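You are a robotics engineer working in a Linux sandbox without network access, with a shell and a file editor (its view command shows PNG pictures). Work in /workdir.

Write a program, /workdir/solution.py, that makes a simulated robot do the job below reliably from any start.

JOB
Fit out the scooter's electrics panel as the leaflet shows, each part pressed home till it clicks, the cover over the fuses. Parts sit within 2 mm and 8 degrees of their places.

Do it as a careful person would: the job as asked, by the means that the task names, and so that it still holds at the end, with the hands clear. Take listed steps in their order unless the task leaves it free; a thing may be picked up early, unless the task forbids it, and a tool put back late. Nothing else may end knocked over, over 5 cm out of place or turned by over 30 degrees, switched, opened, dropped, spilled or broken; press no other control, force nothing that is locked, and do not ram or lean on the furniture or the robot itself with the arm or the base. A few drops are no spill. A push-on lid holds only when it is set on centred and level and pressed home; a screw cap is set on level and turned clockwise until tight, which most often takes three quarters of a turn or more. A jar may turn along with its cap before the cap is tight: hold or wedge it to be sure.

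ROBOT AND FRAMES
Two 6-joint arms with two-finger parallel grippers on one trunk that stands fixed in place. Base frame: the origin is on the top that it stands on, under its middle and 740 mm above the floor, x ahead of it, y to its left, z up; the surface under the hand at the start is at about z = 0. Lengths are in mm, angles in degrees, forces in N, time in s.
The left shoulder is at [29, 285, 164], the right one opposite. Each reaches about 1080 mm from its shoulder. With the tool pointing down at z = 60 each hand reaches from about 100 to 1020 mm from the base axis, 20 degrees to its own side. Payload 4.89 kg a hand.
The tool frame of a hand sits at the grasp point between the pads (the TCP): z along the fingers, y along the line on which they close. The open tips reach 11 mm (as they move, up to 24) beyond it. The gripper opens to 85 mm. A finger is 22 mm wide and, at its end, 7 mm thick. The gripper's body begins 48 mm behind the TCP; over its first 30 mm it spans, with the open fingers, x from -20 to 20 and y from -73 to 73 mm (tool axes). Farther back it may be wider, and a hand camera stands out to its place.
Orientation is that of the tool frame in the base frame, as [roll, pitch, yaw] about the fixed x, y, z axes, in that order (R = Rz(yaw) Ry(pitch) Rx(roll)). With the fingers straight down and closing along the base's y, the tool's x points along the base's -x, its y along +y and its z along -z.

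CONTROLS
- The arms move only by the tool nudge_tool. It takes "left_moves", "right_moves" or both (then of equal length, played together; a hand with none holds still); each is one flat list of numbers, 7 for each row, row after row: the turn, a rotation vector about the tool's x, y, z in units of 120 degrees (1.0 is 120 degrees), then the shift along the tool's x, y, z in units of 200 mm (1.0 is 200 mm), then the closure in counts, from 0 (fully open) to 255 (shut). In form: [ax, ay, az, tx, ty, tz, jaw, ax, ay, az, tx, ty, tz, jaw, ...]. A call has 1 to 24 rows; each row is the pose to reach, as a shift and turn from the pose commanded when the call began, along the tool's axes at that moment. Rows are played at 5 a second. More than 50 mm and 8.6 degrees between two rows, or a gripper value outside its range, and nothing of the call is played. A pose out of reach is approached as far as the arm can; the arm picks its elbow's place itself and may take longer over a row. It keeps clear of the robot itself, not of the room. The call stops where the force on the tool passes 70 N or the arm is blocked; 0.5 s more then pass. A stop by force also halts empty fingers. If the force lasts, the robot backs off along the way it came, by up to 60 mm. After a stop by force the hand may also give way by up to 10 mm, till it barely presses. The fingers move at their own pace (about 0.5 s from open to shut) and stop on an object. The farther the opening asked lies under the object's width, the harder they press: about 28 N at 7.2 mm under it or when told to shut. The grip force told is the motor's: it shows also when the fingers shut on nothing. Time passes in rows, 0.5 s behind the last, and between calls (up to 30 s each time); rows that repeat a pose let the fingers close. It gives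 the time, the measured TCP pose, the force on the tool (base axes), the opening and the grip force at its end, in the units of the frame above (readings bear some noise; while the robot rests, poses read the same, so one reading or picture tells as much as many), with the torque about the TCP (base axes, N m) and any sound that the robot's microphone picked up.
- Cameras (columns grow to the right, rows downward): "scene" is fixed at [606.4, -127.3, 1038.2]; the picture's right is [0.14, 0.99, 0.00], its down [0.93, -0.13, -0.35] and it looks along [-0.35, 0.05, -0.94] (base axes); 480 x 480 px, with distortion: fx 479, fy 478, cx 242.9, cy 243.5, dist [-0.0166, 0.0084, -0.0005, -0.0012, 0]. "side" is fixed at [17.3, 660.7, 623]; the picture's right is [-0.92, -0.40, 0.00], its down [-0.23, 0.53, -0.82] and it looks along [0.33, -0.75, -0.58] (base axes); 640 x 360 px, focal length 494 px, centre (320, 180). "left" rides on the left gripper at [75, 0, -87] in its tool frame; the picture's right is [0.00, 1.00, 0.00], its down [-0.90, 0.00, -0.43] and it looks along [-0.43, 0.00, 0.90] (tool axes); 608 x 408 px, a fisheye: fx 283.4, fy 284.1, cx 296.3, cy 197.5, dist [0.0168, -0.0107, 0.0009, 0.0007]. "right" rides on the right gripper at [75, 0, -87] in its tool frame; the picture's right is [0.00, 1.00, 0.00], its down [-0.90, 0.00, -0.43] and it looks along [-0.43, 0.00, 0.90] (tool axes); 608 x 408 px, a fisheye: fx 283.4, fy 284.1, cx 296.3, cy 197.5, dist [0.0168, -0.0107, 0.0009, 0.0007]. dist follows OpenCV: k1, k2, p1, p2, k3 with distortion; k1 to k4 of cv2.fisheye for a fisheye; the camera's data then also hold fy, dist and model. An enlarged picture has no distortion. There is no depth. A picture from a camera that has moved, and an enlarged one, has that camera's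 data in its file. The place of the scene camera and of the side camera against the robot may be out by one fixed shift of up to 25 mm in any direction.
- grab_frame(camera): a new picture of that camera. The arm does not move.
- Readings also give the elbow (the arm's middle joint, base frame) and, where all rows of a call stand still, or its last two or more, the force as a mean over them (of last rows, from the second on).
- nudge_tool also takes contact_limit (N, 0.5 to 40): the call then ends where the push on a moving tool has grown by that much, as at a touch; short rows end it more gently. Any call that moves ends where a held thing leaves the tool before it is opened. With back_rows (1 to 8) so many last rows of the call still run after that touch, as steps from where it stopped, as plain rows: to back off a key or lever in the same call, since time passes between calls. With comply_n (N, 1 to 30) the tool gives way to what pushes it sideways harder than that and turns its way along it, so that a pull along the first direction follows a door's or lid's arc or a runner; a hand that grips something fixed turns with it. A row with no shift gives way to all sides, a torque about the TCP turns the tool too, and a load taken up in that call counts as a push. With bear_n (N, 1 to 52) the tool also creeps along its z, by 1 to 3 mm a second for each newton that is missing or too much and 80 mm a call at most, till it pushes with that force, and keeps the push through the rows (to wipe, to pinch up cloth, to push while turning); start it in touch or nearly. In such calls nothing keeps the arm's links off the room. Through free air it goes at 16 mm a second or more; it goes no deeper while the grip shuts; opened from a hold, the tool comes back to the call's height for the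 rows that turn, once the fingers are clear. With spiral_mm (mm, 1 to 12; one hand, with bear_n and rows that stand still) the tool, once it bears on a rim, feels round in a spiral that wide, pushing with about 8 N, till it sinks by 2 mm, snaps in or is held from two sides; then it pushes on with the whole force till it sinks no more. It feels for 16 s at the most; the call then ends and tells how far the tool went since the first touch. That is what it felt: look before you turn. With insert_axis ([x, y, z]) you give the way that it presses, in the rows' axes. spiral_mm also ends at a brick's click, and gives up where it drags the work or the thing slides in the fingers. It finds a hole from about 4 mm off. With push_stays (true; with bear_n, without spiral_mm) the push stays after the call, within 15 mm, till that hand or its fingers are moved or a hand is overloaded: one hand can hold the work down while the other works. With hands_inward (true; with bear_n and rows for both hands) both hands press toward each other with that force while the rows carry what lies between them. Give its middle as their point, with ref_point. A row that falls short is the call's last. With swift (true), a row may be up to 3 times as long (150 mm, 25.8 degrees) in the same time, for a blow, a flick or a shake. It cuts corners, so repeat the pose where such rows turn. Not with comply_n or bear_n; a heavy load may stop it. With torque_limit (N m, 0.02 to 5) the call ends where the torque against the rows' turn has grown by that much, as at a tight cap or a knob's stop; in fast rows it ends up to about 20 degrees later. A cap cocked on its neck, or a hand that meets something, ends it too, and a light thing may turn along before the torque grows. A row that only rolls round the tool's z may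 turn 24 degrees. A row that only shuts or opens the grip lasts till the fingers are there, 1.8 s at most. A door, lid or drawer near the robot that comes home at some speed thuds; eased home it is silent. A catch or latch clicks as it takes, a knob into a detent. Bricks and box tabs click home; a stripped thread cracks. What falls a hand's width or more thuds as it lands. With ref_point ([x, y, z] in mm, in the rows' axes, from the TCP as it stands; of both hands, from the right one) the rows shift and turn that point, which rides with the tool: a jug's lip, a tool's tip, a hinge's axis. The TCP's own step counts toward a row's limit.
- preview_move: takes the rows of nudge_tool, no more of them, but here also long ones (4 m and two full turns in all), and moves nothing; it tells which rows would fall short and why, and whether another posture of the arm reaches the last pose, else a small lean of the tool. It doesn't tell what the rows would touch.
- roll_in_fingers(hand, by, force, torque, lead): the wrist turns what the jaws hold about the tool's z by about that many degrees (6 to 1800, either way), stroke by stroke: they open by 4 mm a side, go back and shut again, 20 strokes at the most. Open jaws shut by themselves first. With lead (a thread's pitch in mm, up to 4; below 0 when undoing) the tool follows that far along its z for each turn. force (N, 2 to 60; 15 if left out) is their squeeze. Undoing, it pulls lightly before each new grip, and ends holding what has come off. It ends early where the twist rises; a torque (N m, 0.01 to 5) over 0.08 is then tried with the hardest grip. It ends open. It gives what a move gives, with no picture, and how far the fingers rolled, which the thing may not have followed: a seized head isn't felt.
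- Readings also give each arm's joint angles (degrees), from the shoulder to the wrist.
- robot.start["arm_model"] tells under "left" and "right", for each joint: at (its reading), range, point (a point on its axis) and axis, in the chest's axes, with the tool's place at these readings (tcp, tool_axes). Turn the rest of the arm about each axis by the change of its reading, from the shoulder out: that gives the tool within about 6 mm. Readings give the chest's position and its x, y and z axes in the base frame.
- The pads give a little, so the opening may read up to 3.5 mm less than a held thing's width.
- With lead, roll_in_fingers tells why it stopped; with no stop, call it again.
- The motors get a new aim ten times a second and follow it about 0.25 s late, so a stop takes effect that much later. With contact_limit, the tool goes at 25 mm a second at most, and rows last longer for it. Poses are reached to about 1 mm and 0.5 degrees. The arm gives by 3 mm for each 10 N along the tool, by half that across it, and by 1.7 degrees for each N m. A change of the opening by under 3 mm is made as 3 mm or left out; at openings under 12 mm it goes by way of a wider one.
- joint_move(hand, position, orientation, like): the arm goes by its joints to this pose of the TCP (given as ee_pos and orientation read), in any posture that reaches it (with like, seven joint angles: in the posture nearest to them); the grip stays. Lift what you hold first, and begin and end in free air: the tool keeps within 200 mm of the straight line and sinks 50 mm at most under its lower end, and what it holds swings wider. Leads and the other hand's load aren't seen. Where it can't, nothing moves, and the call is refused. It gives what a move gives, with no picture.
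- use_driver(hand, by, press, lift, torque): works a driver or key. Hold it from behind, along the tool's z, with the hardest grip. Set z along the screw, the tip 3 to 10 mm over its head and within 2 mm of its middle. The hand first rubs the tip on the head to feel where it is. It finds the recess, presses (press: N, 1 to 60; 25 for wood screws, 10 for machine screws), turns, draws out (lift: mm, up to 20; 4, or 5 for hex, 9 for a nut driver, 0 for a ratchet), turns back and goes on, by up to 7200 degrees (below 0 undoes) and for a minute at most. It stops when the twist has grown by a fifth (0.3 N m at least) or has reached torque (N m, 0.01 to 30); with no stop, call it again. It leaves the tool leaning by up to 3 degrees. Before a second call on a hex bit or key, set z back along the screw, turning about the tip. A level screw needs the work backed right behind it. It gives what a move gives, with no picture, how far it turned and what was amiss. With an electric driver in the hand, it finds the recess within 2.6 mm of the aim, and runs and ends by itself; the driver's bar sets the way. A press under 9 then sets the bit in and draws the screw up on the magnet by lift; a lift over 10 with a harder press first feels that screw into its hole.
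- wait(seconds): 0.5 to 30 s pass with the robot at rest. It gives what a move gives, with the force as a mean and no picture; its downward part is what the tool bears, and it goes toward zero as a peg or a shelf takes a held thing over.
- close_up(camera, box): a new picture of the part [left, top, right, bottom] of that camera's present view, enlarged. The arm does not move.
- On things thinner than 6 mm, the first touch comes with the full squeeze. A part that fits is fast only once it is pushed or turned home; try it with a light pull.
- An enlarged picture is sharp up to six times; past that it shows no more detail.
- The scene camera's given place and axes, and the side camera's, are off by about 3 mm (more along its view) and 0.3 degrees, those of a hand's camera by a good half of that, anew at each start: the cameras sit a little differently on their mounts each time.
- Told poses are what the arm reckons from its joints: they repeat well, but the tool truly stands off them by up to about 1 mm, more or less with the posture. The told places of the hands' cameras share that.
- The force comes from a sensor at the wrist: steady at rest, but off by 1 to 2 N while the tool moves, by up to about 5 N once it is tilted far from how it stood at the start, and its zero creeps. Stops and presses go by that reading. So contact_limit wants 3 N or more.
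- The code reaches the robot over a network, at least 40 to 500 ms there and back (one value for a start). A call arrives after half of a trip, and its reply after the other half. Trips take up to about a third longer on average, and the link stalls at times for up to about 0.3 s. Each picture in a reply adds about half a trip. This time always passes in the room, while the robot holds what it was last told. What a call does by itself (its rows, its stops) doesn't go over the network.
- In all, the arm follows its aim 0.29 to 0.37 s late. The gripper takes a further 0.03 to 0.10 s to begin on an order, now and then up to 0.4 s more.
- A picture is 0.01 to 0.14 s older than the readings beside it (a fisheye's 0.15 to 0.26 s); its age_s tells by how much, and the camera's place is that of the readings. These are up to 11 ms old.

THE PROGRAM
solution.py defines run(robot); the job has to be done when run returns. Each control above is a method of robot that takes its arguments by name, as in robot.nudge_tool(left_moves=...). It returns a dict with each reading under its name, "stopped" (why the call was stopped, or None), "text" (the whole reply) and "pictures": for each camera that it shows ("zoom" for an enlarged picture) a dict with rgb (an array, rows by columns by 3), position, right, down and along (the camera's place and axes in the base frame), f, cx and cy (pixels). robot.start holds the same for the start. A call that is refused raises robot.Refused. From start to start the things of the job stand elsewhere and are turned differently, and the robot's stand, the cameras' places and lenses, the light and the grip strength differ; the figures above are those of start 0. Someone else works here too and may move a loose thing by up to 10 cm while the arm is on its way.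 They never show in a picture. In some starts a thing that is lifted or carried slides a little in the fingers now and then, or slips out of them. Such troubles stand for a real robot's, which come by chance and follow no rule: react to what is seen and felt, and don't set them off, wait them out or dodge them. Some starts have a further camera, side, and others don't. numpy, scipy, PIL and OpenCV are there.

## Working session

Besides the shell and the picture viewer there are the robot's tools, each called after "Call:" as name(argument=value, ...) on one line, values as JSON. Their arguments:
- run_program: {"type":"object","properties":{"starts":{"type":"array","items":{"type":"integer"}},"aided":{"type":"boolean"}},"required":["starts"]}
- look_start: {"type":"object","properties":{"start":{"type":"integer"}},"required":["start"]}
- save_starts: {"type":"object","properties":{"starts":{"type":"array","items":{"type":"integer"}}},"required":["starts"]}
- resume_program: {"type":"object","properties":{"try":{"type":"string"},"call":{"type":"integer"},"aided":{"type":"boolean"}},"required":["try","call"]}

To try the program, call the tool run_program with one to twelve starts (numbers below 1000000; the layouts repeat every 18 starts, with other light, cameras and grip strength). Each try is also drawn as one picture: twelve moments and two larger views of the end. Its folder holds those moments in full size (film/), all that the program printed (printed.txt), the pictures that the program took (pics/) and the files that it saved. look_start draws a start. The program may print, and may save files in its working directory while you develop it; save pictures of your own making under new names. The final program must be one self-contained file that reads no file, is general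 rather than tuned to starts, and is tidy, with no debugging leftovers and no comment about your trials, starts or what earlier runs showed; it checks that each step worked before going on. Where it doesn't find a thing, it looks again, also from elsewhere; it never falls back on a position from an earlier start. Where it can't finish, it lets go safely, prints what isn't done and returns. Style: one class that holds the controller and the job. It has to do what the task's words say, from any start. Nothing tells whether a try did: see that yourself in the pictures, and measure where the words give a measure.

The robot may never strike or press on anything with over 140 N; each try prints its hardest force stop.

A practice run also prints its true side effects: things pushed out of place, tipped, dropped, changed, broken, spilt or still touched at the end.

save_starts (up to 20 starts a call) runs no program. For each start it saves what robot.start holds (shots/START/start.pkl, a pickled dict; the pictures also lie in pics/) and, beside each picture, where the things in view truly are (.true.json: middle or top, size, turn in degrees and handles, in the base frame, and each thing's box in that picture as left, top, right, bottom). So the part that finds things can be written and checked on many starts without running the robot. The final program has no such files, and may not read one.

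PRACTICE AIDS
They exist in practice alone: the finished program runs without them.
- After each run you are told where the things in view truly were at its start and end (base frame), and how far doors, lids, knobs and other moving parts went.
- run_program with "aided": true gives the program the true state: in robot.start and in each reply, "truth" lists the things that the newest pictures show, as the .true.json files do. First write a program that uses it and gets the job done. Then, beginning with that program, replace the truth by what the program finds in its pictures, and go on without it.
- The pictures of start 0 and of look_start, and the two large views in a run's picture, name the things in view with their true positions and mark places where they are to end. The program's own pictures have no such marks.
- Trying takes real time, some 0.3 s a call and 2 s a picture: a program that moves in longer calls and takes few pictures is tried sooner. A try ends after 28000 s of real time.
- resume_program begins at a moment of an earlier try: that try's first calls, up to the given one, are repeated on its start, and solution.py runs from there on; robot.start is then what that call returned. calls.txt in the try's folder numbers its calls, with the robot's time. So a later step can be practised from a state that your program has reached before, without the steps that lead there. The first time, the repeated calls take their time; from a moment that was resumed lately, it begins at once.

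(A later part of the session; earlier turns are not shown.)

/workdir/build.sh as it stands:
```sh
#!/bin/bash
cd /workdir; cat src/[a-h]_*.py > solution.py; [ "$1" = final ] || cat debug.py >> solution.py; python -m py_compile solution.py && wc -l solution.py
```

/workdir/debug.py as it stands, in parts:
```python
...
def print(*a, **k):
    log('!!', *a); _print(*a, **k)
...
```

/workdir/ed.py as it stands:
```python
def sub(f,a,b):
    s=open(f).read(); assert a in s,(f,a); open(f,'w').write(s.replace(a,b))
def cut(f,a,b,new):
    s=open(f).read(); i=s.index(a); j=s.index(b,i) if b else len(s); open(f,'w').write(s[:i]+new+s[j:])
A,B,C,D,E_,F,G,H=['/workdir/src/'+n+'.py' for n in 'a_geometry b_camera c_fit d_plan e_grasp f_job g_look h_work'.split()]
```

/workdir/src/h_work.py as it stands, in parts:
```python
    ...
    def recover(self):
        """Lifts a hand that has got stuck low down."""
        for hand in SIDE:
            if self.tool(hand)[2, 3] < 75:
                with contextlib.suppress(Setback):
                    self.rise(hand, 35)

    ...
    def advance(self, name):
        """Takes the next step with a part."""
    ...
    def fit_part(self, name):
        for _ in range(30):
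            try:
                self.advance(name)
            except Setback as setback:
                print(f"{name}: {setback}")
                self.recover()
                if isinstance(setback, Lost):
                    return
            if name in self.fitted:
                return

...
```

```bash
cd /workdir && cat src/e_grasp.py src/f_job.py
```

```text
# ---------------------------------------------------------------- ways to grip, to look and to move

ROW = (44.0, 7.4)
HOVER, SEAT_HOVER = 45.0, 32.0
REGRIP_COST, DEAD_END_COST, SHUNNED_COST = 2.0, 15.0, 6.0
# Where a part is offered to its socket, one try after the other: along the pads, across them, and a turn for cans.
TRIES = [(0, 0, 0), (0, 0, 4), (0, 0, -4), (1.4, 0, 0), (-1.4, 0, 0), (0, 1.2, 0), (0, -1.2, 0), (0, 0, 8), (0, 0, -8),
         (2.8, 0, 0), (-2.8, 0, 0), (1.4, 1.2, 0), (-1.4, -1.2, 0), (1.4, -1.2, 0), (-1.4, 1.2, 0), (4.2, 0, 0),
         (-4.2, 0, 0)]
OTHER = {"left": "right", "right": "left"}
PARK = {hand: shift(310, side * 300, 470) @ DOWN for hand, side in SIDE.items()}


@functools.cache
def grasps_of(name):
    """The ways to grip a part: the tool's pose in the part's frame, the width between the pads, and a cost."""
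    part = PARTS[name]
    body, (bottom, top) = part.solids[0], bounds(part.solids)
    low, thin = body.centre - body.half, part.kind == "fuse"
    corners, inset = np.array(list(itertools.product(*zip(low, top)))), 0.7 if thin else 2.0
    pad = np.float32([(-11, 0), (11, 0), (11, -PAD_LENGTH), (-11, -PAD_LENGTH)])
    grasps = []
    for closing, angle in itertools.product(range(2 if thin else 3), range(0, 360, 15)):
        width, y = (top - bottom)[closing], np.eye(3)[closing]
        z = apply(spin(y * angle), np.eye(3)[closing - 1])
        x = np.cross(y, z)
        # The tips go past the middle, but stop short of the faces on which the part may rest.
        tip, overhang = (low + top) / 2 + 12 * z, PAD_WIDTH / 2 * np.abs(x)
        tip = np.where(z < -0.45, np.maximum(tip, low + inset + overhang - [0, 0, 0.2 * thin]), tip)
        tip = np.where(z > 0.45, np.minimum(tip, top - inset - overhang), tip)
        tip[closing] = (bottom + top)[closing] / 2
        if thin:
            offsets = [(np.array([0, 0, up]), abs(up) / 16) for up in (0, 4, -4, 8, -8)]
        else:
            offsets = [(side * max(8.0, 0.7 * body.half @ np.abs(x)) * x, 1.2 * abs(side)) for side in (0, 1, -1)]
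        for offset, extra in offsets + [(-9 * z, 0)]:
            tips = pose_of(np.array([x, y, z]).T, tip + offset)
            face = cv2.convexHull(np.float32(apply(inverse(tips), corners)[:, ::2]))
            area = cv2.intersectConvexConvex(face, pad)[0]
            if width < 62 and area > (11.5 if thin else 130) and face[..., 1].min() > -46:
                cost = 1.2 * max(0, 1 - area / (40 if thin else 400)) + extra + 0.8 * (closing == 2)
                grasps += [Record(pose=tips @ turn("z", flip) @ shift(z=-tip_reach(width)), width=width, cost=cost)
                           for flip in (0, 180)]
    return sorted(grasps, key=lambda grasp: grasp.cost)


def from_above(tool, width):
    """Tells whether the hand comes from above, with pads that stay over the table when they shut on `width`."""
    tips = itertools.product((-PAD_WIDTH / 2, PAD_WIDTH / 2), (-width / 2, width / 2), [tip_reach(width)])
    return tool[2, 2] < -0.45 and apply(tool, list(tips))[:, 2].min() > 0.2


def overreach(hand, point):
    """The cost of working on the other hand's side."""
    return (max(0, -SIDE[hand] * point[1]) / 150) ** 2


def ways_of(part):
    """The turns that leave a part's shape as it is."""
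    return [turn("z", 360 * k / part.ways) for k in range(part.ways)]


def seats_of(part):
    return [shift(*part.seat, PANEL_TOP) @ way for way in ways_of(part)]


def levelled(part, pose):
    """The frame in which a part is gripped: for a can on its side, the one with its y axis up."""
    if part.solids[0].round and abs(pose[2, 2]) < 0.5:
        return pose @ turn("z", bearing(pose[2]) - 90)
    return pose


def camera_pose(eye, yaw, tilt):
    """The tool's pose that puts its camera at `eye`."""
    return shift(*eye) @ turn("z", yaw) @ turn("y", tilt) @ DOWN @ shift(*-CAMERA)


STATIONS = [(hand, camera_pose((360, side * y, 420), -90 * side, tilt))
            for hand, side in SIDE.items() for y, tilt in ((340, 26), (130, 10))]


def joint_path(arm, start, end):
    """(joints, tool pose) at steps that are short enough for one row each."""
    count = 1
    while True:
        steps = [(joints, arm_frames(arm, joints)[3]) for joints in np.linspace(start, end, count + 1)]
        worst = max(np.max(np.divide(apart(a[1], b[1]), ROW)) for a, b in zip(steps, steps[1:]))
        if worst <= 1:
            return steps[1:]
        count = max(count + 1, int(count * worst))


def posture_holds(arm, joints):
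    """Tells whether the arm, sent to the tool pose of these joint angles, takes these very angles."""
    taken = arm_joints(arm, arm_frames(arm, joints)[3], spare=1.0)
    return taken is not None and np.abs(taken - joints).max() < 0.1 and abs(joints[4] - 90) < 78


def stopovers(arm, first, last, strays):
    """Joint angles at which a way may bend: back from and above its ends, and at `strays` places near the direct way."""
    poses = [shift(z=up) @ arm_frames(arm, end)[3] @ shift(z=-back)
             for end in (first, last) for back in (0, 90) for up in (0, 40, 80, 140, 220, 320) if back or up]
    stops = [joints for joints in (arm_joints(arm, pose) for pose in poses) if joints is not None]
    chance = np.random.default_rng(strays)
    for share in np.clip(chance.uniform(-0.3, 1.3, strays), 0, 1):
        stops.append(first + share * (last - first) + chance.normal(0, 25, 6) * chance.uniform(0.2, 1))
    return [joints for joints in stops if posture_holds(arm, joints)]


def shortest_way(stops, passable, patience=400):
    """The shortest chain of stops from the first to the second, or None. Only the legs that it needs are tried."""
    lengths = np.linalg.norm((stops[:, None] - stops) * [1, 1, 1, 0.6, 0.6, 0.4], axis=2) + 8
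    passable = functools.cache(passable)
    for _ in range(patience):
        before, chain = dijkstra(lengths, indices=1, return_predecessors=True)[1], [0]
        while chain[-1] != 1:
            if before[chain[-1]] < 0:
                return None
            chain.append(before[chain[-1]])
        barred = next((leg for leg in itertools.pairwise(chain) if not passable(*leg)), None)
        if barred is None:
            return stops[chain]
        lengths[barred] = lengths[barred[::-1]] = np.inf
    return None


class Setback(Exception):
    """A step has not worked."""


class Lost(Setback):
    """A part is nowhere to be seen."""


class PanelJob:
    """The controller and the job."""

    def __init__(self, robot):
        self.robot, self.now = robot, dict(robot.start)
        self.arms = {hand: arm_of(robot.start, hand) for hand in SIDE}
        self.lenses = {hand: view_of(robot.start["pictures"][hand]) for hand in SIDE}
        self.jaws = dict.fromkeys(SIDE, OPEN)
        self.mounts = {hand: np.zeros(3) for hand in SIDE}
        self.table_tones, self.eyes, self.leads, self.shunned, self.regripped = {}, [], {}, [], []
        self.panel = self.block = self.edges = self.hold = None
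        self.tall_things = [(shift(500, 0, 130), np.array([380.0, 900, 130]), 0.0)]
        self.loose, self.fitted = {}, {}

    # ------------------------------------------------------------ moving

    def call(self, control, **arguments):
        try:
            reply = getattr(self.robot, control)(**arguments)
        except self.robot.Refused as refusal:
            raise Setback(f"{control} was refused: {refusal}") from None
        self.now.update(reply)
        return reply

    def tool(self, hand):
        rotation = Rotation.from_euler("xyz", self.now[hand + "_orientation"], degrees=True)
        return pose_of(rotation.as_matrix(), self.now[hand + "_ee_pos"])

    def joints(self, hand):
        return np.delete(np.array(self.now[hand + "_joint angles"], float), 2)

    def opening(self, hand):
        return float(np.clip(self.now[hand + "_opening"], 0, OPEN))

    def upward_force(self, hand):
        return self.now[hand + "_wrist_force"][2]

    def play(self, hand, poses, **options):
        """One call's rows. A part that has left the fingers meanwhile is given up as lost."""
        back, counts = inverse(self.tool(hand)), np.clip((85.7 - self.jaws[hand]) / 0.3387, 0, 255)
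        rows = [(*rotation_vector(back @ pose) / 120, *(back @ pose)[:3, 3] / 200, counts) for pose in poses]
        reply = self.call("nudge_tool", **{hand + "_moves": np.ravel(rows).tolist()}, **options)
        if self.hold and self.hold.hand == hand and self.opening(hand) < 3:
            self.leads[self.hold.name], self.hold = self.tool(hand)[:3, 3] * [1, 1, 0], None
            raise Setback("it has left the fingers")
        return reply

    def follow(self, hand, poses, **options):
        poses = [*poses, poses[-1]]
        while poses:
            here = self.tool(hand)
            rows = list(itertools.takewhile(lambda pose: apart(here, pose)[1] < 150, poses[:24]))
            stopped, poses = self.play(hand, rows, **options)["stopped"], poses[len(rows):]
            if np.greater(apart(self.tool(hand), rows[-1]), (2.5 if stopped else 12, 6)).any():
                self.play(hand, [self.tool(hand)] * 3)
                self.shunned.append((hand, rows[-1]))
                raise Setback(f"the {hand} arm did not get through")

    def glide(self, hand, goal, **options):
        """Moves the tool in a straight line."""
        here = self.tool(hand)
        count = int(np.max(np.divide(apart(here, goal), ROW))) + 1
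        self.follow(hand, [between(here, goal, (k + 1) / count) for k in range(count)], **options)

    def settle(self, hand, goal, **options):
        """Moves the tool in a straight line and takes out what error remains."""
        self.glide(hand, goal, **options)
        for _ in range(2):
            if not self.now["stopped"] and np.greater(apart(self.tool(hand), goal), (0.35, 0.3)).any():
                self.glide(hand, goal, **options)

    def rise(self, hand, height):
        self.glide(hand, shift(z=height) @ self.tool(hand))

    def set_jaws(self, hand, opening):
        self.jaws[hand] = opening
        self.play(hand, [self.tool(hand)] * 3)

    def travel(self, hand, goal):
        """Takes a hand to a pose on a clear way, with the other hand parked."""
        other = OTHER[hand]
        if apart(self.tool(other), PARK[other])[0] > 20:
            self.follow(other, self.route(other, PARK[other]))
        if np.greater(apart(self.tool(hand), goal), (2, 1)).any():
            self.follow(hand, self.route(hand, goal))

    # ------------------------------------------------------------ keeping clear

    def whereabouts(self):
        return {**{name: found.pose for name, found in self.loose.items()},
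                **{name: self.panel @ seat for name, seat in self.fitted.items()}}

    def flat_things(self, without=None):
        """Obstacles for the panel, the fuse block and the parts."""
        if self.panel is None:
            return []
        things = grown(placed(self.panel, PANEL_BULK), 1.0) + placed(self.panel, SOCKETS)
        if self.block is not None:
            things += grown(placed(self.block, BLOCK), 1.5)
        for name, pose in self.whereabouts().items():
            if name != without:
                things += grown(placed(pose, hull_of(PARTS[name])), 1.5)
        return things

    def room(self, without=None, travelling=False):
        """For each hand, what it has to keep clear of; the table comes first."""
        things = TABLE + self.flat_things(without) + grown(self.tall_things, 8) + grown(POST, 4)
        if travelling:
            things += grown(TABLE, 28)
        if self.edges:
            ahead, left, right = np.add(self.edges, 500)
            things += [(pose, np.full(3, 500.0), 0.0)
                       for pose in (shift(ahead, 0, 400), shift(400, left, 400), shift(400, -right, 400))]
        room = {}
        for hand, arm in self.arms.items():
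            joints = self.joints(hand) if travelling else arm_joints(arm, PARK[hand])
            room[OTHER[hand]] = stacked(things + grown(trunk_obstacles(arm, joints) + limb_obstacles(arm, joints), 20))
        return room

    def gaps(self, hand, joints, tool, fingers, room):
        """The gaps to each obstacle from the fingers, and from the hand and the arm."""
        arm, hand_body = self.arms[hand], hand_balls(tool, 2 * fingers[-3].centre[1])
        own = stacked(grown(trunk_obstacles(arm, joints), 25))
        wide = [ball_gaps(np.vstack([hand_body, arm_balls(arm, joints)]), room[hand]).min(axis=1),
                ball_gaps(hand_body, own).min(axis=1), box_gaps(tool, fingers, own)]
        return box_gaps(tool, fingers, room[hand]), np.concatenate(wide)

    def crowding(self, hand, tool, fingers, room):
        """The cost of a tool pose; endless where it is out of reach or meets something."""
        joints = arm_joints(self.arms[hand], tool, spare=7.0)
        if joints is None:
            return np.inf
        fine, wide = self.gaps(hand, joints, tool, fingers, room)
        if min(fine.min(), wide.min()) < 0:
            return np.inf
        return (np.maximum(1 - fine[1:] / 4, 0) ** 2).sum() + 1.5 * max(1 - wide.min() / 15, 0) ** 2

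    def route(self, hand, goal):
        """The tool poses on a short way to a goal that keeps the hand and what it holds clear."""
        arm, start, fingers = self.arms[hand], self.tool(hand), finger_solids(max(self.opening(hand), self.jaws[hand]))
        hold = self.hold if self.hold and self.hold.hand == hand else None
        room = self.room(travelling=True)

        def margins(joints, tool):
            carried = [box_gaps(tool @ hold.pose, hull_of(PARTS[hold.name]), room[hand])] if hold else []
            return np.concatenate([*self.gaps(hand, joints, tool, fingers, room), *carried])

        first, last = self.joints(hand), arm_joints(arm, goal, spare=1.0)
        for strays, spare in ((0, 14), (120, 14), (121, 6), (250, 2)) * (last is not None):
            least = np.minimum(np.minimum(margins(first, start), margins(last, goal)) - 1.5, spare)
            stops = np.array([first, last] + [joints for joints in stopovers(arm, first, last, strays)
                                              if (margins(joints, arm_frames(arm, joints)[3]) >= least).all()])

            def passable(a, b):
                steps = joint_path(arm, stops[a], stops[b])
                return all((margins(*step) >= least).all() for step in steps[::-3] + steps)

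            way = shortest_way(stops, passable)
            if way is not None:
                legs = [joint_path(arm, a, b) for a, b in itertools.pairwise(way)]
                return [tool for leg in legs for _, tool in leg + leg[-1:]][:-2] + [goal]
        self.shunned.append((hand, goal))
        raise Setback("there is no clear way")

    # ------------------------------------------------------------ planning grips

    def dislike(self, hand, tool):
        """The cost that a pose has from the failures at it or above it."""
        return SHUNNED_COST * sum(side == hand and np.linalg.norm(pose[:2, 3] - tool[:2, 3]) < 25
                                  and apart(pose, tool)[1] < 12 for side, pose in self.shunned)

    def access(self, hand, tool, width, room):
        """The cost of bringing the fingers straight down to a pose and away, and how much wider they may open."""
        if not from_above(tool, width):
            return np.inf, 0
        best = np.inf, 0
        for slack, extra in ((13, 0.0), (7, 0.6)):
            cost = extra + 0.7 * (np.degrees(np.arccos(min(1.0, -tool[2, 2]))) / 60) ** 2
            for height, weight in ((0, 1.0), (20, 0.3), (HOVER + 5, 0.3)):
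                if cost < best[0]:
                    cost += weight * self.crowding(hand, shift(z=height) @ tool, finger_sweep(width, slack), room)
            best = min(best, (cost, slack))
        return best[0] + self.dislike(hand, tool), best[1]

    def pick_option(self, name, hand, grasp, pose, room):
        """What it costs to take a part that lies at `pose` in one way; it should be in view of the hand's camera."""
        tool = levelled(PARTS[name], pose) @ grasp.pose
        cost, slack = self.access(hand, tool, grasp.width, room)
        if cost < np.inf:
            eye, middle = apply(shift(z=HOVER) @ tool, CAMERA), middle_of(PARTS[name], pose)
            sight = np.column_stack([np.linspace(middle, eye, 30), np.zeros(30)])
            cost += 3.0 * (ball_gaps(sight, room[hand]).min() < -1) + overreach(hand, middle)
        return Record(hand=hand, grasp=grasp, tool=tool, held=inverse(tool) @ pose, slack=slack, cost=cost + grasp.cost)

    def pick_options(self, name, pose, room):
        options = [self.pick_option(name, hand, grasp, pose, room) for hand in SIDE for grasp in grasps_of(name)]
        return sorted((option for option in options if option.cost < np.inf), key=lambda option: option.cost)

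    def seat_option(self, name, hand, held, width, room):
        """The best way to seat a part that has the pose `held` in the tool's frame."""
        options = [(self.access(hand, shift(z=0.6) @ self.panel @ seat @ inverse(held), width, room), seat)
                   for seat in seats_of(PARTS[name])]
        (cost, slack), seat = min(options, key=lambda option: option[0])
        return Record(pose=seat, slack=slack, cost=cost)

    def free_spots(self, name, near, room):
        """Some open places on the table, not far from a point."""
        points = np.array([(x, y, 25, 0) for x in range(200, 600, 25) for y in range(-450, 451, 25)], float)
        space = np.min([ball_gaps(points, stack)[1:].min(axis=0) for stack in room.values()], axis=0)
        space -= np.linalg.norm(PARTS[name].solids[0].half[:2])
        merit = np.minimum(space, 70) - 0.08 * np.linalg.norm(points[:, :2] - near[:2], axis=1)
        merit[space < 22], spots = -np.inf, []
        while len(spots) < 7 and merit.max() > -np.inf:
            spots.append(points[merit.argmax(), :2])
            merit[np.linalg.norm(points[:, :2] - spots[-1], axis=1) < 70] = -np.inf
        return spots

    def good_rests(self, name, near, room):
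        """(cost, pose) of places on the table; the best are those from which a part can go straight to its seat."""
        seatable = [(self.seat_option(name, hand, inverse(grasp.pose), grasp.width, room).cost, hand, grasp)
                    for hand in SIDE for grasp in grasps_of(name) if grasp.pose[2, 2] < -0.45 and grasp.cost < 1.15]
        seatable.sort(key=lambda option: option[0] + option[2].cost)
        spots, rests = self.free_spots(name, near, room), []
        for stance in stances(PARTS[name]):
            usable = [(cost, hand, grasp) for cost, hand, grasp in seatable
                      if cost < np.inf and from_above(stance.pose @ grasp.pose, grasp.width)][:6]
            for spot, yaw in itertools.product(spots, range(0, 360, 30)):
                pose = shift(*spot) @ turn("z", yaw) @ stance.pose
                cost = min([DEAD_END_COST] + [cost + self.pick_option(name, hand, grasp, pose, room).cost
                                              for cost, hand, grasp in usable])
                rests.append((cost + max(0, stance.tallness - 1) ** 1.5 + np.linalg.norm(spot - near[:2]) / 400, pose))
        return sorted(rests, key=lambda rest: rest[0])

    def rest_option(self, name, hand, held, width, rests, room):
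        """The best way to lay a held part down for a new grip."""
        part, best = PARTS[name], Record(cost=np.inf)
        level = turn("z", -bearing(held[int(abs(held[1, 2]) < 0.7)]) * part.solids[0].round)
        for (outlook, rest), way in itertools.product(rests, ways_of(part)):
            if outlook < best.cost:
                cost, slack = self.access(hand, shift(z=0.5) @ rest @ way @ level @ inverse(held), width, room)
                if cost + outlook < best.cost:
                    best = Record(pose=rest @ way @ level, slack=slack, cost=cost + outlook)
        return best

    def plan_pick(self, name):
        """The best way to take a part: one that seats it at once, or else one that lays it down better."""
        pose, room = self.loose[name].pose, self.room(name)
        options, best, least = self.pick_options(name, pose, room), None, np.inf
        for option in options:
            if option.cost < least:
                cost = option.cost + self.seat_option(name, option.hand, option.held, option.grasp.width, room).cost
                if cost < least:
                    best, least, option.direct = option, cost, True
        regrip = REGRIP_COST * (1 + self.regripped.count(name))
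        if options and least > options[0].cost + regrip + 2:
            rests = self.good_rests(name, pose[:3, 3], room)
            for option in options[:30]:
                if rests and option.cost + rests[0][0] + regrip < least:
                    rest = self.rest_option(name, option.hand, option.held, option.grasp.width, rests, room)
                    if option.cost + rest.cost + regrip < least:
                        best, least, option.direct = option, option.cost + rest.cost + regrip, False
        if best:
            best.total = least
        return best

    def plan_drag(self, name):
        """A hand, a pose with its shut finger tips on top of a part, and a way along which to draw it into the open."""
        part, pose, room, options = PARTS[name], self.loose[name].pose, self.room(name), []
        top = np.array([*middle_of(part, pose)[:2], bounds(part.solids, pose)[1][2]])

        def gaps(way):
            return np.min([box_gaps(shift(*way) @ pose, hull_of(part), stack)[1:] for stack in room.values()], axis=0)

        def outlook(way):
            picks = self.pick_options(name, shift(*way) @ pose, room)
            return min([DEAD_END_COST] + [pick.cost for pick in picks]) - min(gaps(way).min(), 40) / 8

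        ways = [(outlook(way), way) for way in (length * turn("z", angle)[:3, 0] for angle in range(0, 360, 30) for length in (50, 90))
                if all((gaps(share * way) >= np.minimum(gaps(0 * way), 3) - 1).all() for share in (0.1, 0.25, 0.5, 0.75, 1))]
        for hand, yaw, tilt in itertools.product(SIDE, range(0, 360, 20), (0, -25, 25, -50, 50)):
            tool = (shift(*top) @ turn("z", yaw) @ turn("y", tilt) @ DOWN
                    @ shift(np.sign(tilt) * PAD_WIDTH / 2, 0, -tip_reach(0)))
            cost = abs(tilt) / 40 + self.dislike(hand, tool)
            cost += sum(self.crowding(hand, shift(z=z) @ tool, finger_sweep(0, 0), room) for z in (0, HOVER))
            if cost < np.inf:
                options += [(cost + merit + self.crowding(hand, shift(*way) @ tool, finger_sweep(0, 0), room), hand, tool, way)
                            for merit, way in ways]
        cost, *plan = min(options, key=lambda option: option[0], default=[np.inf])
        return plan if cost < np.inf else None
```

```bash
cd /workdir && cat src/g_look.py debug.py; ./build.sh
```

```text
    # ------------------------------------------------------------ looking

    def view(self, hand, picture):
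        view, tool = view_of(picture), self.tool(hand)
        view.pose[:3, 3] -= tool[:3, :3] @ self.mounts[hand]
        view.blinds = hand_blinds(tool, self.opening(hand))
        return view

    def look(self, hand):
        return self.view(hand, self.call("grab_frame", camera=hand)["pictures"][hand])

    def zoom(self, hand, point, radius):
        lens = self.lenses[hand]
        lens.pose = self.tool(hand) @ MOUNT
        size, half = np.array(lens.rgb.shape[1::-1]), min(max(51.0, radius * scale_at(lens, point)), 200.0)
        middle = np.clip(project(lens, point), half, size - half)
        frame = [*map(float, middle - half), *map(float, middle + half)]
        return self.view(hand, self.call("close_up", camera=hand, box=frame)["pictures"]["zoom"])

    def calibrate(self, hand):
        """Finds from the open pads how far the hand's camera sits off its told place."""
        tool, pads = self.tool(hand), [pad_lines(self.opening(hand))]
        view = self.zoom(hand, tool[:3, 3], 62)
        view.blinds, starts = [], itertools.product((-2.5, 0, 2.5), (-1, 1), (-2.5, 0, 2.5))
        best = max((fit(view, pads, tool @ shift(*start), [3, 3, 3, 0, 0, 0], tool, reach=2) for start in starts),
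                   key=lambda found: found.score)
        if best.score > 0.6:
            self.mounts[hand] += (inverse(tool) @ best.pose)[:3, 3]

    def bulk(self, hand):
        """What stands between a hand's camera and the table, besides its own fingers."""
        things = POST + limb_obstacles(self.arms[OTHER[hand]], self.joints(OTHER[hand]))
        return things + [piece for side, arm in self.arms.items() for piece in trunk_obstacles(arm, self.joints(side))]

    def table_chart(self, hand, view):
        chart = chart_of(view, grown(self.bulk(hand), 2))
        chart.seen &= chart.steep
        chart.table = self.table_tones[hand] if hand in self.table_tones else table_tone(chart)
        return chart

    def survey(self):
        """Finds the panel, the leaflet, the fuse block and the table's edges, and then the parts."""
        for hand in SIDE:
            self.rise(hand, max(350 - self.tool(hand)[2, 3], 0))
        views, charts = [], []
        for aside in (0, -70, 70):
            for hand, station in STATIONS:
                self.travel(hand, shift(aside) @ station)
                if not self.mounts[hand].any():
                    self.calibrate(hand)
                views.append(self.look(hand))
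                charts.append(self.table_chart(hand, views[-1]))
                self.table_tones[hand] = charts[-1].table
            guesses = faces(charts, "grey", shift(z=PANEL_TOP), 2 * PANEL[0].half[:2],
                            pose_grid(range(200, 560, 15), range(-300, 301, 15), range(-90, 90, 12)))
            panel = fixture(views, PANEL, itertools.islice(guesses, 2), (0, 180))
            if panel.score > 0.4:
                break
        else:
            raise Setback("the panel is not to be seen")
        self.panel = panel.pose
        for chart in charts:
            chart.seen &= ~shadow(chart, placed(self.panel, PANEL_BULK), 2)
        leaflet = next(faces(charts, "white", SHEET_LEAN @ shift(z=100) @ turn("y", 90), (200, 420),
                             pose_grid(range(380, 760, 12), range(-360, 361, 15), range(-30, 31, 10))))
        sheet = fixture(views, [SHEET], [leaflet @ SHEET_LEAN])
        self.tall_things = leaflet_obstacles(sheet.pose @ inverse(SHEET_LEAN) if sheet.score > 0.4 else leaflet)
        for chart in charts:
            chart.seen &= ~shadow(chart, self.tall_things, 6)
        self.edges = table_edges(charts)
        guesses = faces(charts, "brown", shift(z=5), 2 * BLOCK[0].half[:2],
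                        pose_grid(range(140, 600, 12), range(-500, 501, 20), range(-90, 90, 15)))
        blocks = [fixture(views, BLOCK, [guess]) for guess in itertools.islice(guesses, 4)]
        self.block = blocks[np.argmax([block.score - 0.03 * rank for rank, block in enumerate(blocks)])].pose
        for hand, station in reversed(STATIONS):
            if len(self.loose) < len(PARTS):
                self.travel(hand, station)
                self.scan(hand)

    def examine(self, hand, point, radius, without):
        """An enlarged view of a place and its chart; the known things, but for one part, are marked in both."""
        view = self.zoom(hand, point, radius)
        chart = chart_of(view, self.tall_things, footprint(view.pose[:3, 3], point), (radius + 50,) * 2, 1.0)
        others = [thing for thing in self.flat_things(without) + self.bulk(hand)
                  if np.linalg.norm(thing[0][:2, 3] - point[:2]) < radius + 100 + np.linalg.norm(thing[1]) + thing[2]]
        chart.table, chart.known = self.table_tones[hand], shadow(chart, others, 2)
        view.blinds += grown(others, -3) + self.tall_things
        return view, chart

    def scan(self, hand):
        """Looks for parts where none is known to lie, and forgets those that have gone."""
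        chart = self.table_chart(hand, self.look(hand))
        self.eyes.append(chart.eye)
        x, y, (ahead, left, right) = chart.points[..., 0], chart.points[..., 1], np.subtract(self.edges, 10)
        chart.seen &= (x > 20) & (x < ahead) & (y < left) & (-y < right) & ~shadow(chart, self.tall_things, 6)
        for name, found in list(self.loose.items()):
            place = shadow(chart, placed(found.pose, PARTS[name].solids[:1]))
            if place.any() and colour_mask(chart, "table")[place].mean() > 0.9:
                self.leads[name] = self.loose.pop(name).pose[:3, 3]
        for name, part in PARTS.items():
            names = [other for other in family_of(name) if other not in self.fitted]
            if names[:1] == [name]:
                colour = part.solids[0].colour
                mask, sizes = colour_mask(chart, colour), (6, 90) if colour in HUES else (10, 200)
                for _ in range(2 * len(names) + 1):
                    for point, radius in blobs(chart, mask & ~shadow(chart, self.flat_things(), 3), *sizes)[:1]:
                        if not self.identify(hand, names, point, radius):
                            mask &= np.linalg.norm(chart.points - point, axis=2) > radius + 2

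    def identify(self, hand, names, point, radius):
        """Notes the part, out of some, that lies at a patch of the table. Tells whether there is one."""
        view, chart = self.examine(hand, point, min(radius, 75) + 22, None)
        sightings = {name: recognise(view, chart, PARTS[name], point,
                                     np.clip(radius + 6 - np.sort(PARTS[name].solids[0].half)[1], 9, 36)) for name in names}
        name = max(sightings, key=lambda name: sightings[name].score)
        found = sightings[name]
        if found.score < 0.5 or found.share < 0.6:
            if found.score > 0.3 and name not in self.loose:
                self.leads.setdefault(name, point)
            return False
        if name in self.loose and self.loose[name].score > found.score:
            return False
        found.pose, found.sure = by_lettering(view, PARTS[name], found.pose), found.score > 0.8 and "fuse" == PARTS[name].kind
        self.loose[name] = found
        return True

    def viewpoint(self, point, distance, sights=((0, 0, -1),)):
        """A hand and a pose with a clear view of a point along one of `sights`, best from where none has looked yet."""
        room, options = self.room(), []
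        for hand, yaw, tilt in itertools.product(SIDE, range(0, 360, 30), (-35, -10, 5, 20, 35)):
            sight = apply(turn("z", yaw) @ turn("y", tilt) @ DOWN, unit([-0.15, 0, 1]))
            eye = point - distance * sight
            tool = camera_pose(eye, yaw, tilt)
            cost = self.crowding(hand, tool, finger_sweep(OPEN, 0), room) + self.dislike(hand, tool)
            if cost < np.inf and not hidden(point[None] + [0, 0, 8], eye, self.tall_things + POST + self.trunks(hand, tool))[0]:
                cost += (np.abs(arm_joints(self.arms[hand], tool) - self.joints(hand)).max() / 200
                         + 4 * np.linalg.norm(np.subtract(sights, sight), axis=1).min() + overreach(hand, point))
                options.append((cost + sum(np.linalg.norm(eye - old) < 30 for old in self.eyes), hand, tool))
        return min(options, key=lambda option: option[0])[1:] if options else None

    def trunks(self, hand, tool):
        """The bases and upper arms of both sides while one hand is at a pose."""
        return [piece for side, arm in self.arms.items()
                for piece in trunk_obstacles(arm, arm_joints(arm, tool if side == hand else PARK[side]))]

    def lookouts(self, name):
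        """Yields the places from which to look for a part, the likeliest first."""
        for place in [*STATIONS, *itertools.product((180, 480), (0, -280, 280, -480, 480))]:
            if name in self.leads:
                yield self.viewpoint(self.leads.pop(name), 290)
            yield place if place[0] in SIDE else self.viewpoint(np.array([*place, 0.0]), 330)

    def go_and_look(self, hand, pose):
        self.jaws[hand] = OPEN
        self.travel(hand, pose)
        if self.opening(hand) < OPEN - 5:
            self.set_jaws(hand, OPEN)

    def find(self, name):
        for lookout in filter(None, self.lookouts(name)):
            with contextlib.suppress(Setback):
                self.go_and_look(*lookout)
                self.scan(lookout[0])
            if name in self.loose:
                return
        raise Lost("it is not to be seen")

    def inspect(self, name):
        """Makes sure from close by which way round a part lies: from straight above, or at a slant for the cover."""
        part, pose = PARTS[name], self.loose[name].pose
        middle, sights = middle_of(part, pose), [(0, 0, -1)]
        if part.kind == "cover":
            sights = [apply(turn("z", bearing(pose[:3, 1])) @ turn("x", tilt), sights[0]) for tilt in (-27, 27)]
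        lookout = self.viewpoint(middle, 200, sights)
        if lookout:
            self.go_and_look(*lookout)
            self.eyes.append(apply(lookout[1], CAMERA))
            del self.loose[name]
            rivals = [other for other in family_of(name) if other not in self.fitted]
            self.identify(lookout[0], rivals, middle, part.solids[0].half.max() + 10)
            if name not in self.loose:
                self.leads[name] = middle
                raise Setback("it is not where it was")
        self.loose[name].sure = True

    def track(self, hand, name):
        """Measures, from just above it, where a part lies now."""
        part, known = PARTS[name], self.loose[name].pose
        middle = middle_of(part, known)
        view, chart = self.examine(hand, middle, np.linalg.norm(part.solids[0].half) + 22, name)
        guesses = sweep(view, part.solids, [about(middle, turn("z", yaw)) @ known for yaw in (0, -4, 4)], 7, 0.8)
        found = max((rested(view, chart, part, pose) for pose in [known, *guesses]),
                    key=lambda result: result.score + result.edges)
        if found.score < 0.5 and found.edges < 0.5:
            self.leads[name] = self.loose.pop(name).pose[:3, 3]
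            raise Setback("it is not where it was")
        leaning = fit(view, part.solids, found.pose, [2, 2, 2, 8, 8, 3], reach=1.5)
        if leaning.score > found.edges + 0.1 and np.linalg.norm(leaning.pose[2, :3] - found.pose[2, :3]) > 0.07:
            sight = middle - view.pose[:3, 3]
            found.pose = shift(*sight * -bounds(part.solids, leaning.pose)[0][2] / sight[2]) @ leaning.pose
        found.pose, found.sure = by_lettering(view, part, found.pose), True
        self.loose[name] = found

    def measure_hold(self):
        """Finds how the held part sits in the fingers. A shift along the line of sight hardly shows."""
        hold, tool = self.hold, self.tool(self.hold.hand)
        part, pose = PARTS[hold.name], tool @ hold.pose
        middle, across = middle_of(part, pose), tool[:3, 1]
        view = self.zoom(hold.hand, middle, np.linalg.norm(part.solids[0].half) + 16)
        aside, results = unit(np.cross(across, middle - view.pose[:3, 3])), []
        axes = pose_of(np.array([aside, across, np.cross(aside, across)]).T)
        starts = [(slide, pitch, 0) for slide in (0, -4, 4, -8, 8, -12, -16) for pitch in (0, -10, 10)]
        for slide, pitch, roll in starts + [(0, 0, roll) for roll in (-15, -10, -5, 5, 10, 15)] * part.solids[0].round:
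            start = shift(*slide * aside) @ about(middle, spin(pitch * across)) @ pose @ turn("z", roll)
            found = fit(view, part.solids, start, [2, 1, 0.25, 0.3, 1.5, 0.3], axes)
            if part.solids[0].round:
                found = fit(view, part.solids, found.pose, [0, 0, 0, 0, 0, 5], found.pose, reach=1.5)
            results.append((found.score - 0.1 * bool(slide) - 0.012 * abs(pitch) - 0.008 * abs(roll), found))
        found = max(results, key=lambda result: result[0])[1]
        if found.score > 0.45:
            hold.pose = inverse(tool) @ by_lettering(view, part, found.pose)
        return found

    def measure_panel(self):
        """The panel's pose as the holding hand sees it, which is truest for the arm's posture of the moment."""
        part, pose = PARTS[self.hold.name], self.tool(self.hold.hand) @ self.hold.pose
        view = self.zoom(self.hold.hand, middle_of(part, pose) - [0, 0, 15], 75)
        blinds = placed(pose, part.solids) + [thing for name, seat in self.fitted.items()
                                              for thing in placed(self.panel @ seat, hull_of(PARTS[name]))]
        found = max((fit(view, PANEL, shift(x, y) @ self.panel, [3, 3, 0.7, 0, 0, 0.6], blinds=blinds)
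                     for x, y in ((0, 0), (-2, -2), (-2, 2), (2, -2), (2, 2))), key=lambda found: found.score)
        return found.pose if found.score > 0.3 else self.panel

    def seen_in_seat(self, hand, name):
        """Tells whether a part that has been let go shows in its seat."""
        part, pose = PARTS[name], self.panel @ self.fitted[name]
        view, _ = self.examine(hand, middle_of(part, pose), np.linalg.norm(part.solids[0].half) + 16, name)
        found = fit(view, hull_of(part)[:1] if part.kind == "fuse" else part.solids, pose, [2, 2, 1, 0, 0, 2])
        return found.share < 0.3 or found.score > 0.0


# ================= development logging (not part of the final program)
import os, pickle, re, time, traceback
np.set_printoptions(precision=2, suppress=True, linewidth=200, legacy='1.25')
LOG = open('log.txt', 'w'); COUNT = [0, 0]; JOB = [None]
def log(*a): _print('[%d %.0f]' % (COUNT[1], JOB[0].now['t']), re.sub(r'array|\s+(?=[\s\]])|(?<=\[)\s+', '', ' '.join(map(str, a))) if a[0] != 'CRASH' else a[1], file=LOG, flush=True)
def tilt_of(T): return round(np.degrees(np.arccos(min(1, -T[2, 2]))))
def snap(v, items, tag):
    im = v.rgb[..., ::-1].copy()
    for solids, pose, bl in items:
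        if pose is not None:
            for p in outline(v, solids, pose, bl).pixels: cv2.circle(im, tuple(np.round(p * 16).astype(int)), 14, (0, 255, 0), -1, cv2.LINE_AA, 4)
    cv2.imwrite('d%03d_%s.jpg' % (COUNT[1], tag.replace(' ', '_')), im)
def keep(s): pickle.dump({k: v for k, v in vars(s).items() if k not in ('robot', 'last', 'lenses', 'now')} | {'now': {k: v for k, v in s.now.items() if k != 'pictures'}}, open('s%03d.pkl' % COUNT[1], 'wb'))
def wrap(name):
    def deco(f):
        old = getattr(PanelJob, name); setattr(PanelJob, name, lambda s, *a, **k: f(s, lambda *b, **c: old(s, *b, **c), *a, **k))
    return deco
@wrap('call')
def _(s, old, control, **k):
    JOB[0] = s; COUNT[1] += 1; r = old(control, **k)
    extra = [l for l in r['text'].split('\n') if not l.startswith(('left', 'right', 't:', 'chest'))]
    if control == 'preview_move' or r.get('stopped') or any('heard' in l for l in extra): log('  reply', r.get('stopped'), [l for l in extra if 'heard' in l or not r.get('stopped')])
    if getattr(s, 'verbose', 0) and control == 'nudge_tool':
        h = 'left' if 'left_moves' in k else 'right'; log('    ', np.array(r[h + '_ee_pos']), 'F', np.array(r[h + '_wrist_force']), 'op', r[h + '_opening'])
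    return r
@wrap('view')
def _(s, old, hand, p):
    v = s.last = old(hand, p); v.tool = s.tool(hand); v.hand = hand; v.opening = s.opening(hand)
    pickle.dump(Record(**{**vars(v), 'rgb': cv2.imencode('.png', v.rgb)[1]}), open('v%03d.pkl' % COUNT[1], 'wb')); return v
@wrap('calibrate')
def _(s, old, hand): old(hand); log('mount', hand, s.mounts[hand])
@wrap('survey')
def _(s, old):
    old(); log('SURVEY panel', s.panel[:3, 3], round(bearing(s.panel[:3, 0]), 2), 'block', s.block[:2, 3], 'leaf', s.tall_things[0][0][:3, 3], 'edges', np.array(s.edges), 'missing', [n for n in PARTS if n not in s.loose])
_recognise = recognise; SEEN = []
def recognise(view, chart, part, *a, **k):
    r = _recognise(view, chart, part, *a, **k); SEEN.append(([n for n, p in PARTS.items() if p is part][0], r)); return r
_fit = fit; FITS = [None]
def fit(*a, **k): FITS[0] = _fit(*a, **k); return FITS[0]
@wrap('identify')
def _(s, old, hand, names, point, radius, *a):
    SEEN.clear(); ok = old(hand, names, point, radius, *a); R = sorted(SEEN, key=lambda x: -x[1].score); n, r = R[0]
    log('identify', ok, point[:2].round(), round(radius), [(m, round(x.score, 2)) for m, x in R[:2]], r.pose is not None and (r.pose[:3, 3].round(1), r.pose[2, 2].round(1), round(r.share, 2)))
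    snap(s.last, [(PARTS[n].solids, r.pose, ())], 'id ' + n); return ok
@wrap('advance')
def _(s, old, name): keep(s); old(name)
@wrap('inspect')
def _(s, old, name):
    P = s.loose[name].pose; old(name); log('inspected', name, np.array(apart(P, s.loose[name].pose)))
@wrap('find')
def _(s, old, name): log('FIND', name); old(name)
@wrap('route')
def _(s, old, hand, goal):
    t = time.process_time(); r = old(hand, goal); t = time.process_time() - t
    if t > 2: log('slow route %.1fs' % t, len(r))
    return r
@wrap('plan_pick')
def _(s, old, name):
    t = time.process_time(); p = old(name)
    log('PLAN', name, p and (p.hand, 'direct' if p.direct else 'relay', 'tilt', tilt_of(p.tool), 'camera', 'top' if p.tool[2, 0] > 0 else 'low', 'w', float(p.grasp.width), 'slack', p.slack, round(p.total, 1)), '%.1fs' % (time.process_time() - t)); return p
@wrap('track')
def _(s, old, hand, name):
    P = s.loose[name].pose
    try: old(hand, name)
    except Setback:
        log('track FAILED'); snap(s.last, [(PARTS[name].solids, P, ())], 'gone ' + name); raise
    r = s.loose[name]; log('track', r.pose[:3, 3], 'moved', np.array(apart(P, r.pose)), 'score %.2f edges %.2f' % (r.score, r.edges), 'up', r.pose[2, :3]); snap(s.last, [(PARTS[name].solids, r.pose, ())], 'at ' + name)
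@wrap('set_jaws')
def _(s, old, hand, o):
    old(hand, o)
    if o == 0: log('shut', s.opening(hand), s.now[hand + '_grip_force'], 'F', np.array(s.now[hand + '_wrist_force']))
@wrap('measure_hold')
def _(s, old, *a, **k):
    H = s.hold.pose; r = old(*a, **k); c = PARTS[s.hold.name].solids[0].centre
    log('hold', apply(s.hold.pose, c) - apply(H, c), rotation_vector(s.hold.pose @ inverse(H)), 'score %.2f share %.2f' % (r.score, r.share), 'tilt', tilt_of(s.tool(s.hold.hand)), 'camera', 'top' if s.tool(s.hold.hand)[2, 0] > 0 else 'low')
    snap(s.last, [(PARTS[s.hold.name].solids, s.tool(s.hold.hand) @ s.hold.pose, ())], 'hold ' + s.hold.name); return r
@wrap('measure_panel')
def _(s, old):
    P = old(); log('panel off', P[:3, 3] - s.panel[:3, 3], round(bearing(P[:3, 0]), 2))
    snap(s.last, [(PARTS[s.hold.name].solids, s.tool(s.hold.hand) @ s.hold.pose, ()), (PANEL, P, ())], 'panel ' + s.hold.name)
    return P
@wrap('seen_in_seat')
def _(s, old, hand, name):
    r = old(hand, name); f = FITS[0]; log('SEAT', name, r, 'score %.2f share %.2f' % (f.score, f.share), 'off', (inverse(s.panel @ s.fitted[name]) @ f.pose)[:3, 3])
    snap(s.last, [(PARTS[name].solids, f.pose, ())], 'seat ' + name); return r
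@wrap('press')
def _(s, old, hand, goal, *a, **k):
    log('press to', goal[:3, 3], 'F', np.array(s.now[hand + '_wrist_force'])); s.verbose = 1
    try: r = old(hand, goal, *a, **k)
    finally: s.verbose = 0
    log('PRESSED', s.hold and s.hold.name, r); return r
@wrap('drag')
def _(s, old, name):
    log('DRAG', name, s.loose[name].pose[:3, 3]); s.verbose = 1
    try: old(name)
    finally: s.verbose = 0
@wrap('lay_down')
def _(s, old, *a):
    n = s.hold.name; old(*a); log('laid', n, s.loose[n].pose[:3, 3] if n in s.loose else None)
_print = print
def print(*a, **k):
    log('!!', *a); _print(*a, **k)
_run = run
def run(robot):
    try: _run(robot)
    except Exception: log('CRASH', traceback.format_exc()); _print('CRASH', traceback.format_exc()[-600:])
    log('END cpu %.0f' % time.process_time())
1727 solution.py
```

```bash
cd /workdir && cat > e1.py <<'EOF'
from ed import *
sub(H, '''        for _ in range(30):
            try:
                self.advance(name)
            except Setback as setback:
                print(f"{name}: {setback}")
                self.recover()
                if isinstance(setback, Lost):
                    return
''', '''        standstills = 0
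        for _ in range(30):
            began = self.now["t"]
            try:
                self.advance(name)
            except Setback as setback:
                print(f"{name}: {setback}")
                self.recover()
                standstills += self.now["t"] == began
                if isinstance(setback, Lost) or standstills > 4:
                    return
''')
sub(G, "found.score > 0.0", "found.score > 0.2")
EOF
python e1.py && ./build.sh && cat st.py lg.sh
```

```text
1730 solution.py
import sys,re,glob
for d in sys.argv[1:]:
    out=[];tilt=None;n=0
    for l in open(d+'/log.txt'):
        m=re.search(r'hold .* tilt (\d+) camera (\w)',l)
        if m: tilt=m.group(1)+m.group(2)
        m=re.search(r'PRESSED (\w\w\w).* (True|False)',l)
        if m:
            n+=1
            if m.group(2)=='True': out.append('%s%s%s'%(m.group(1),tilt,'' if n==1 else ':%d'%n)); n=0
        if '!!' in l:
            t='!'+l.split(': ')[-1].strip()[:22]+'!'+('(%d tries)'%n if n else ''); n=0
            if not out or out[-1]!=t: out.append(t)
    print(d.split('/')[-1],' '.join(out))
#!/bin/bash
# lg.sh run from to : log lines with call numbers in [from,to]
sed 's/np.float64//g; s/array//g' runs/$1/log.txt | awk -v a=${2:-0} -v b=${3:-99999} '{n=substr($1,2)+0} /^\[/ && n>=a && n<=b' | cut -c1-${W:-150}
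```

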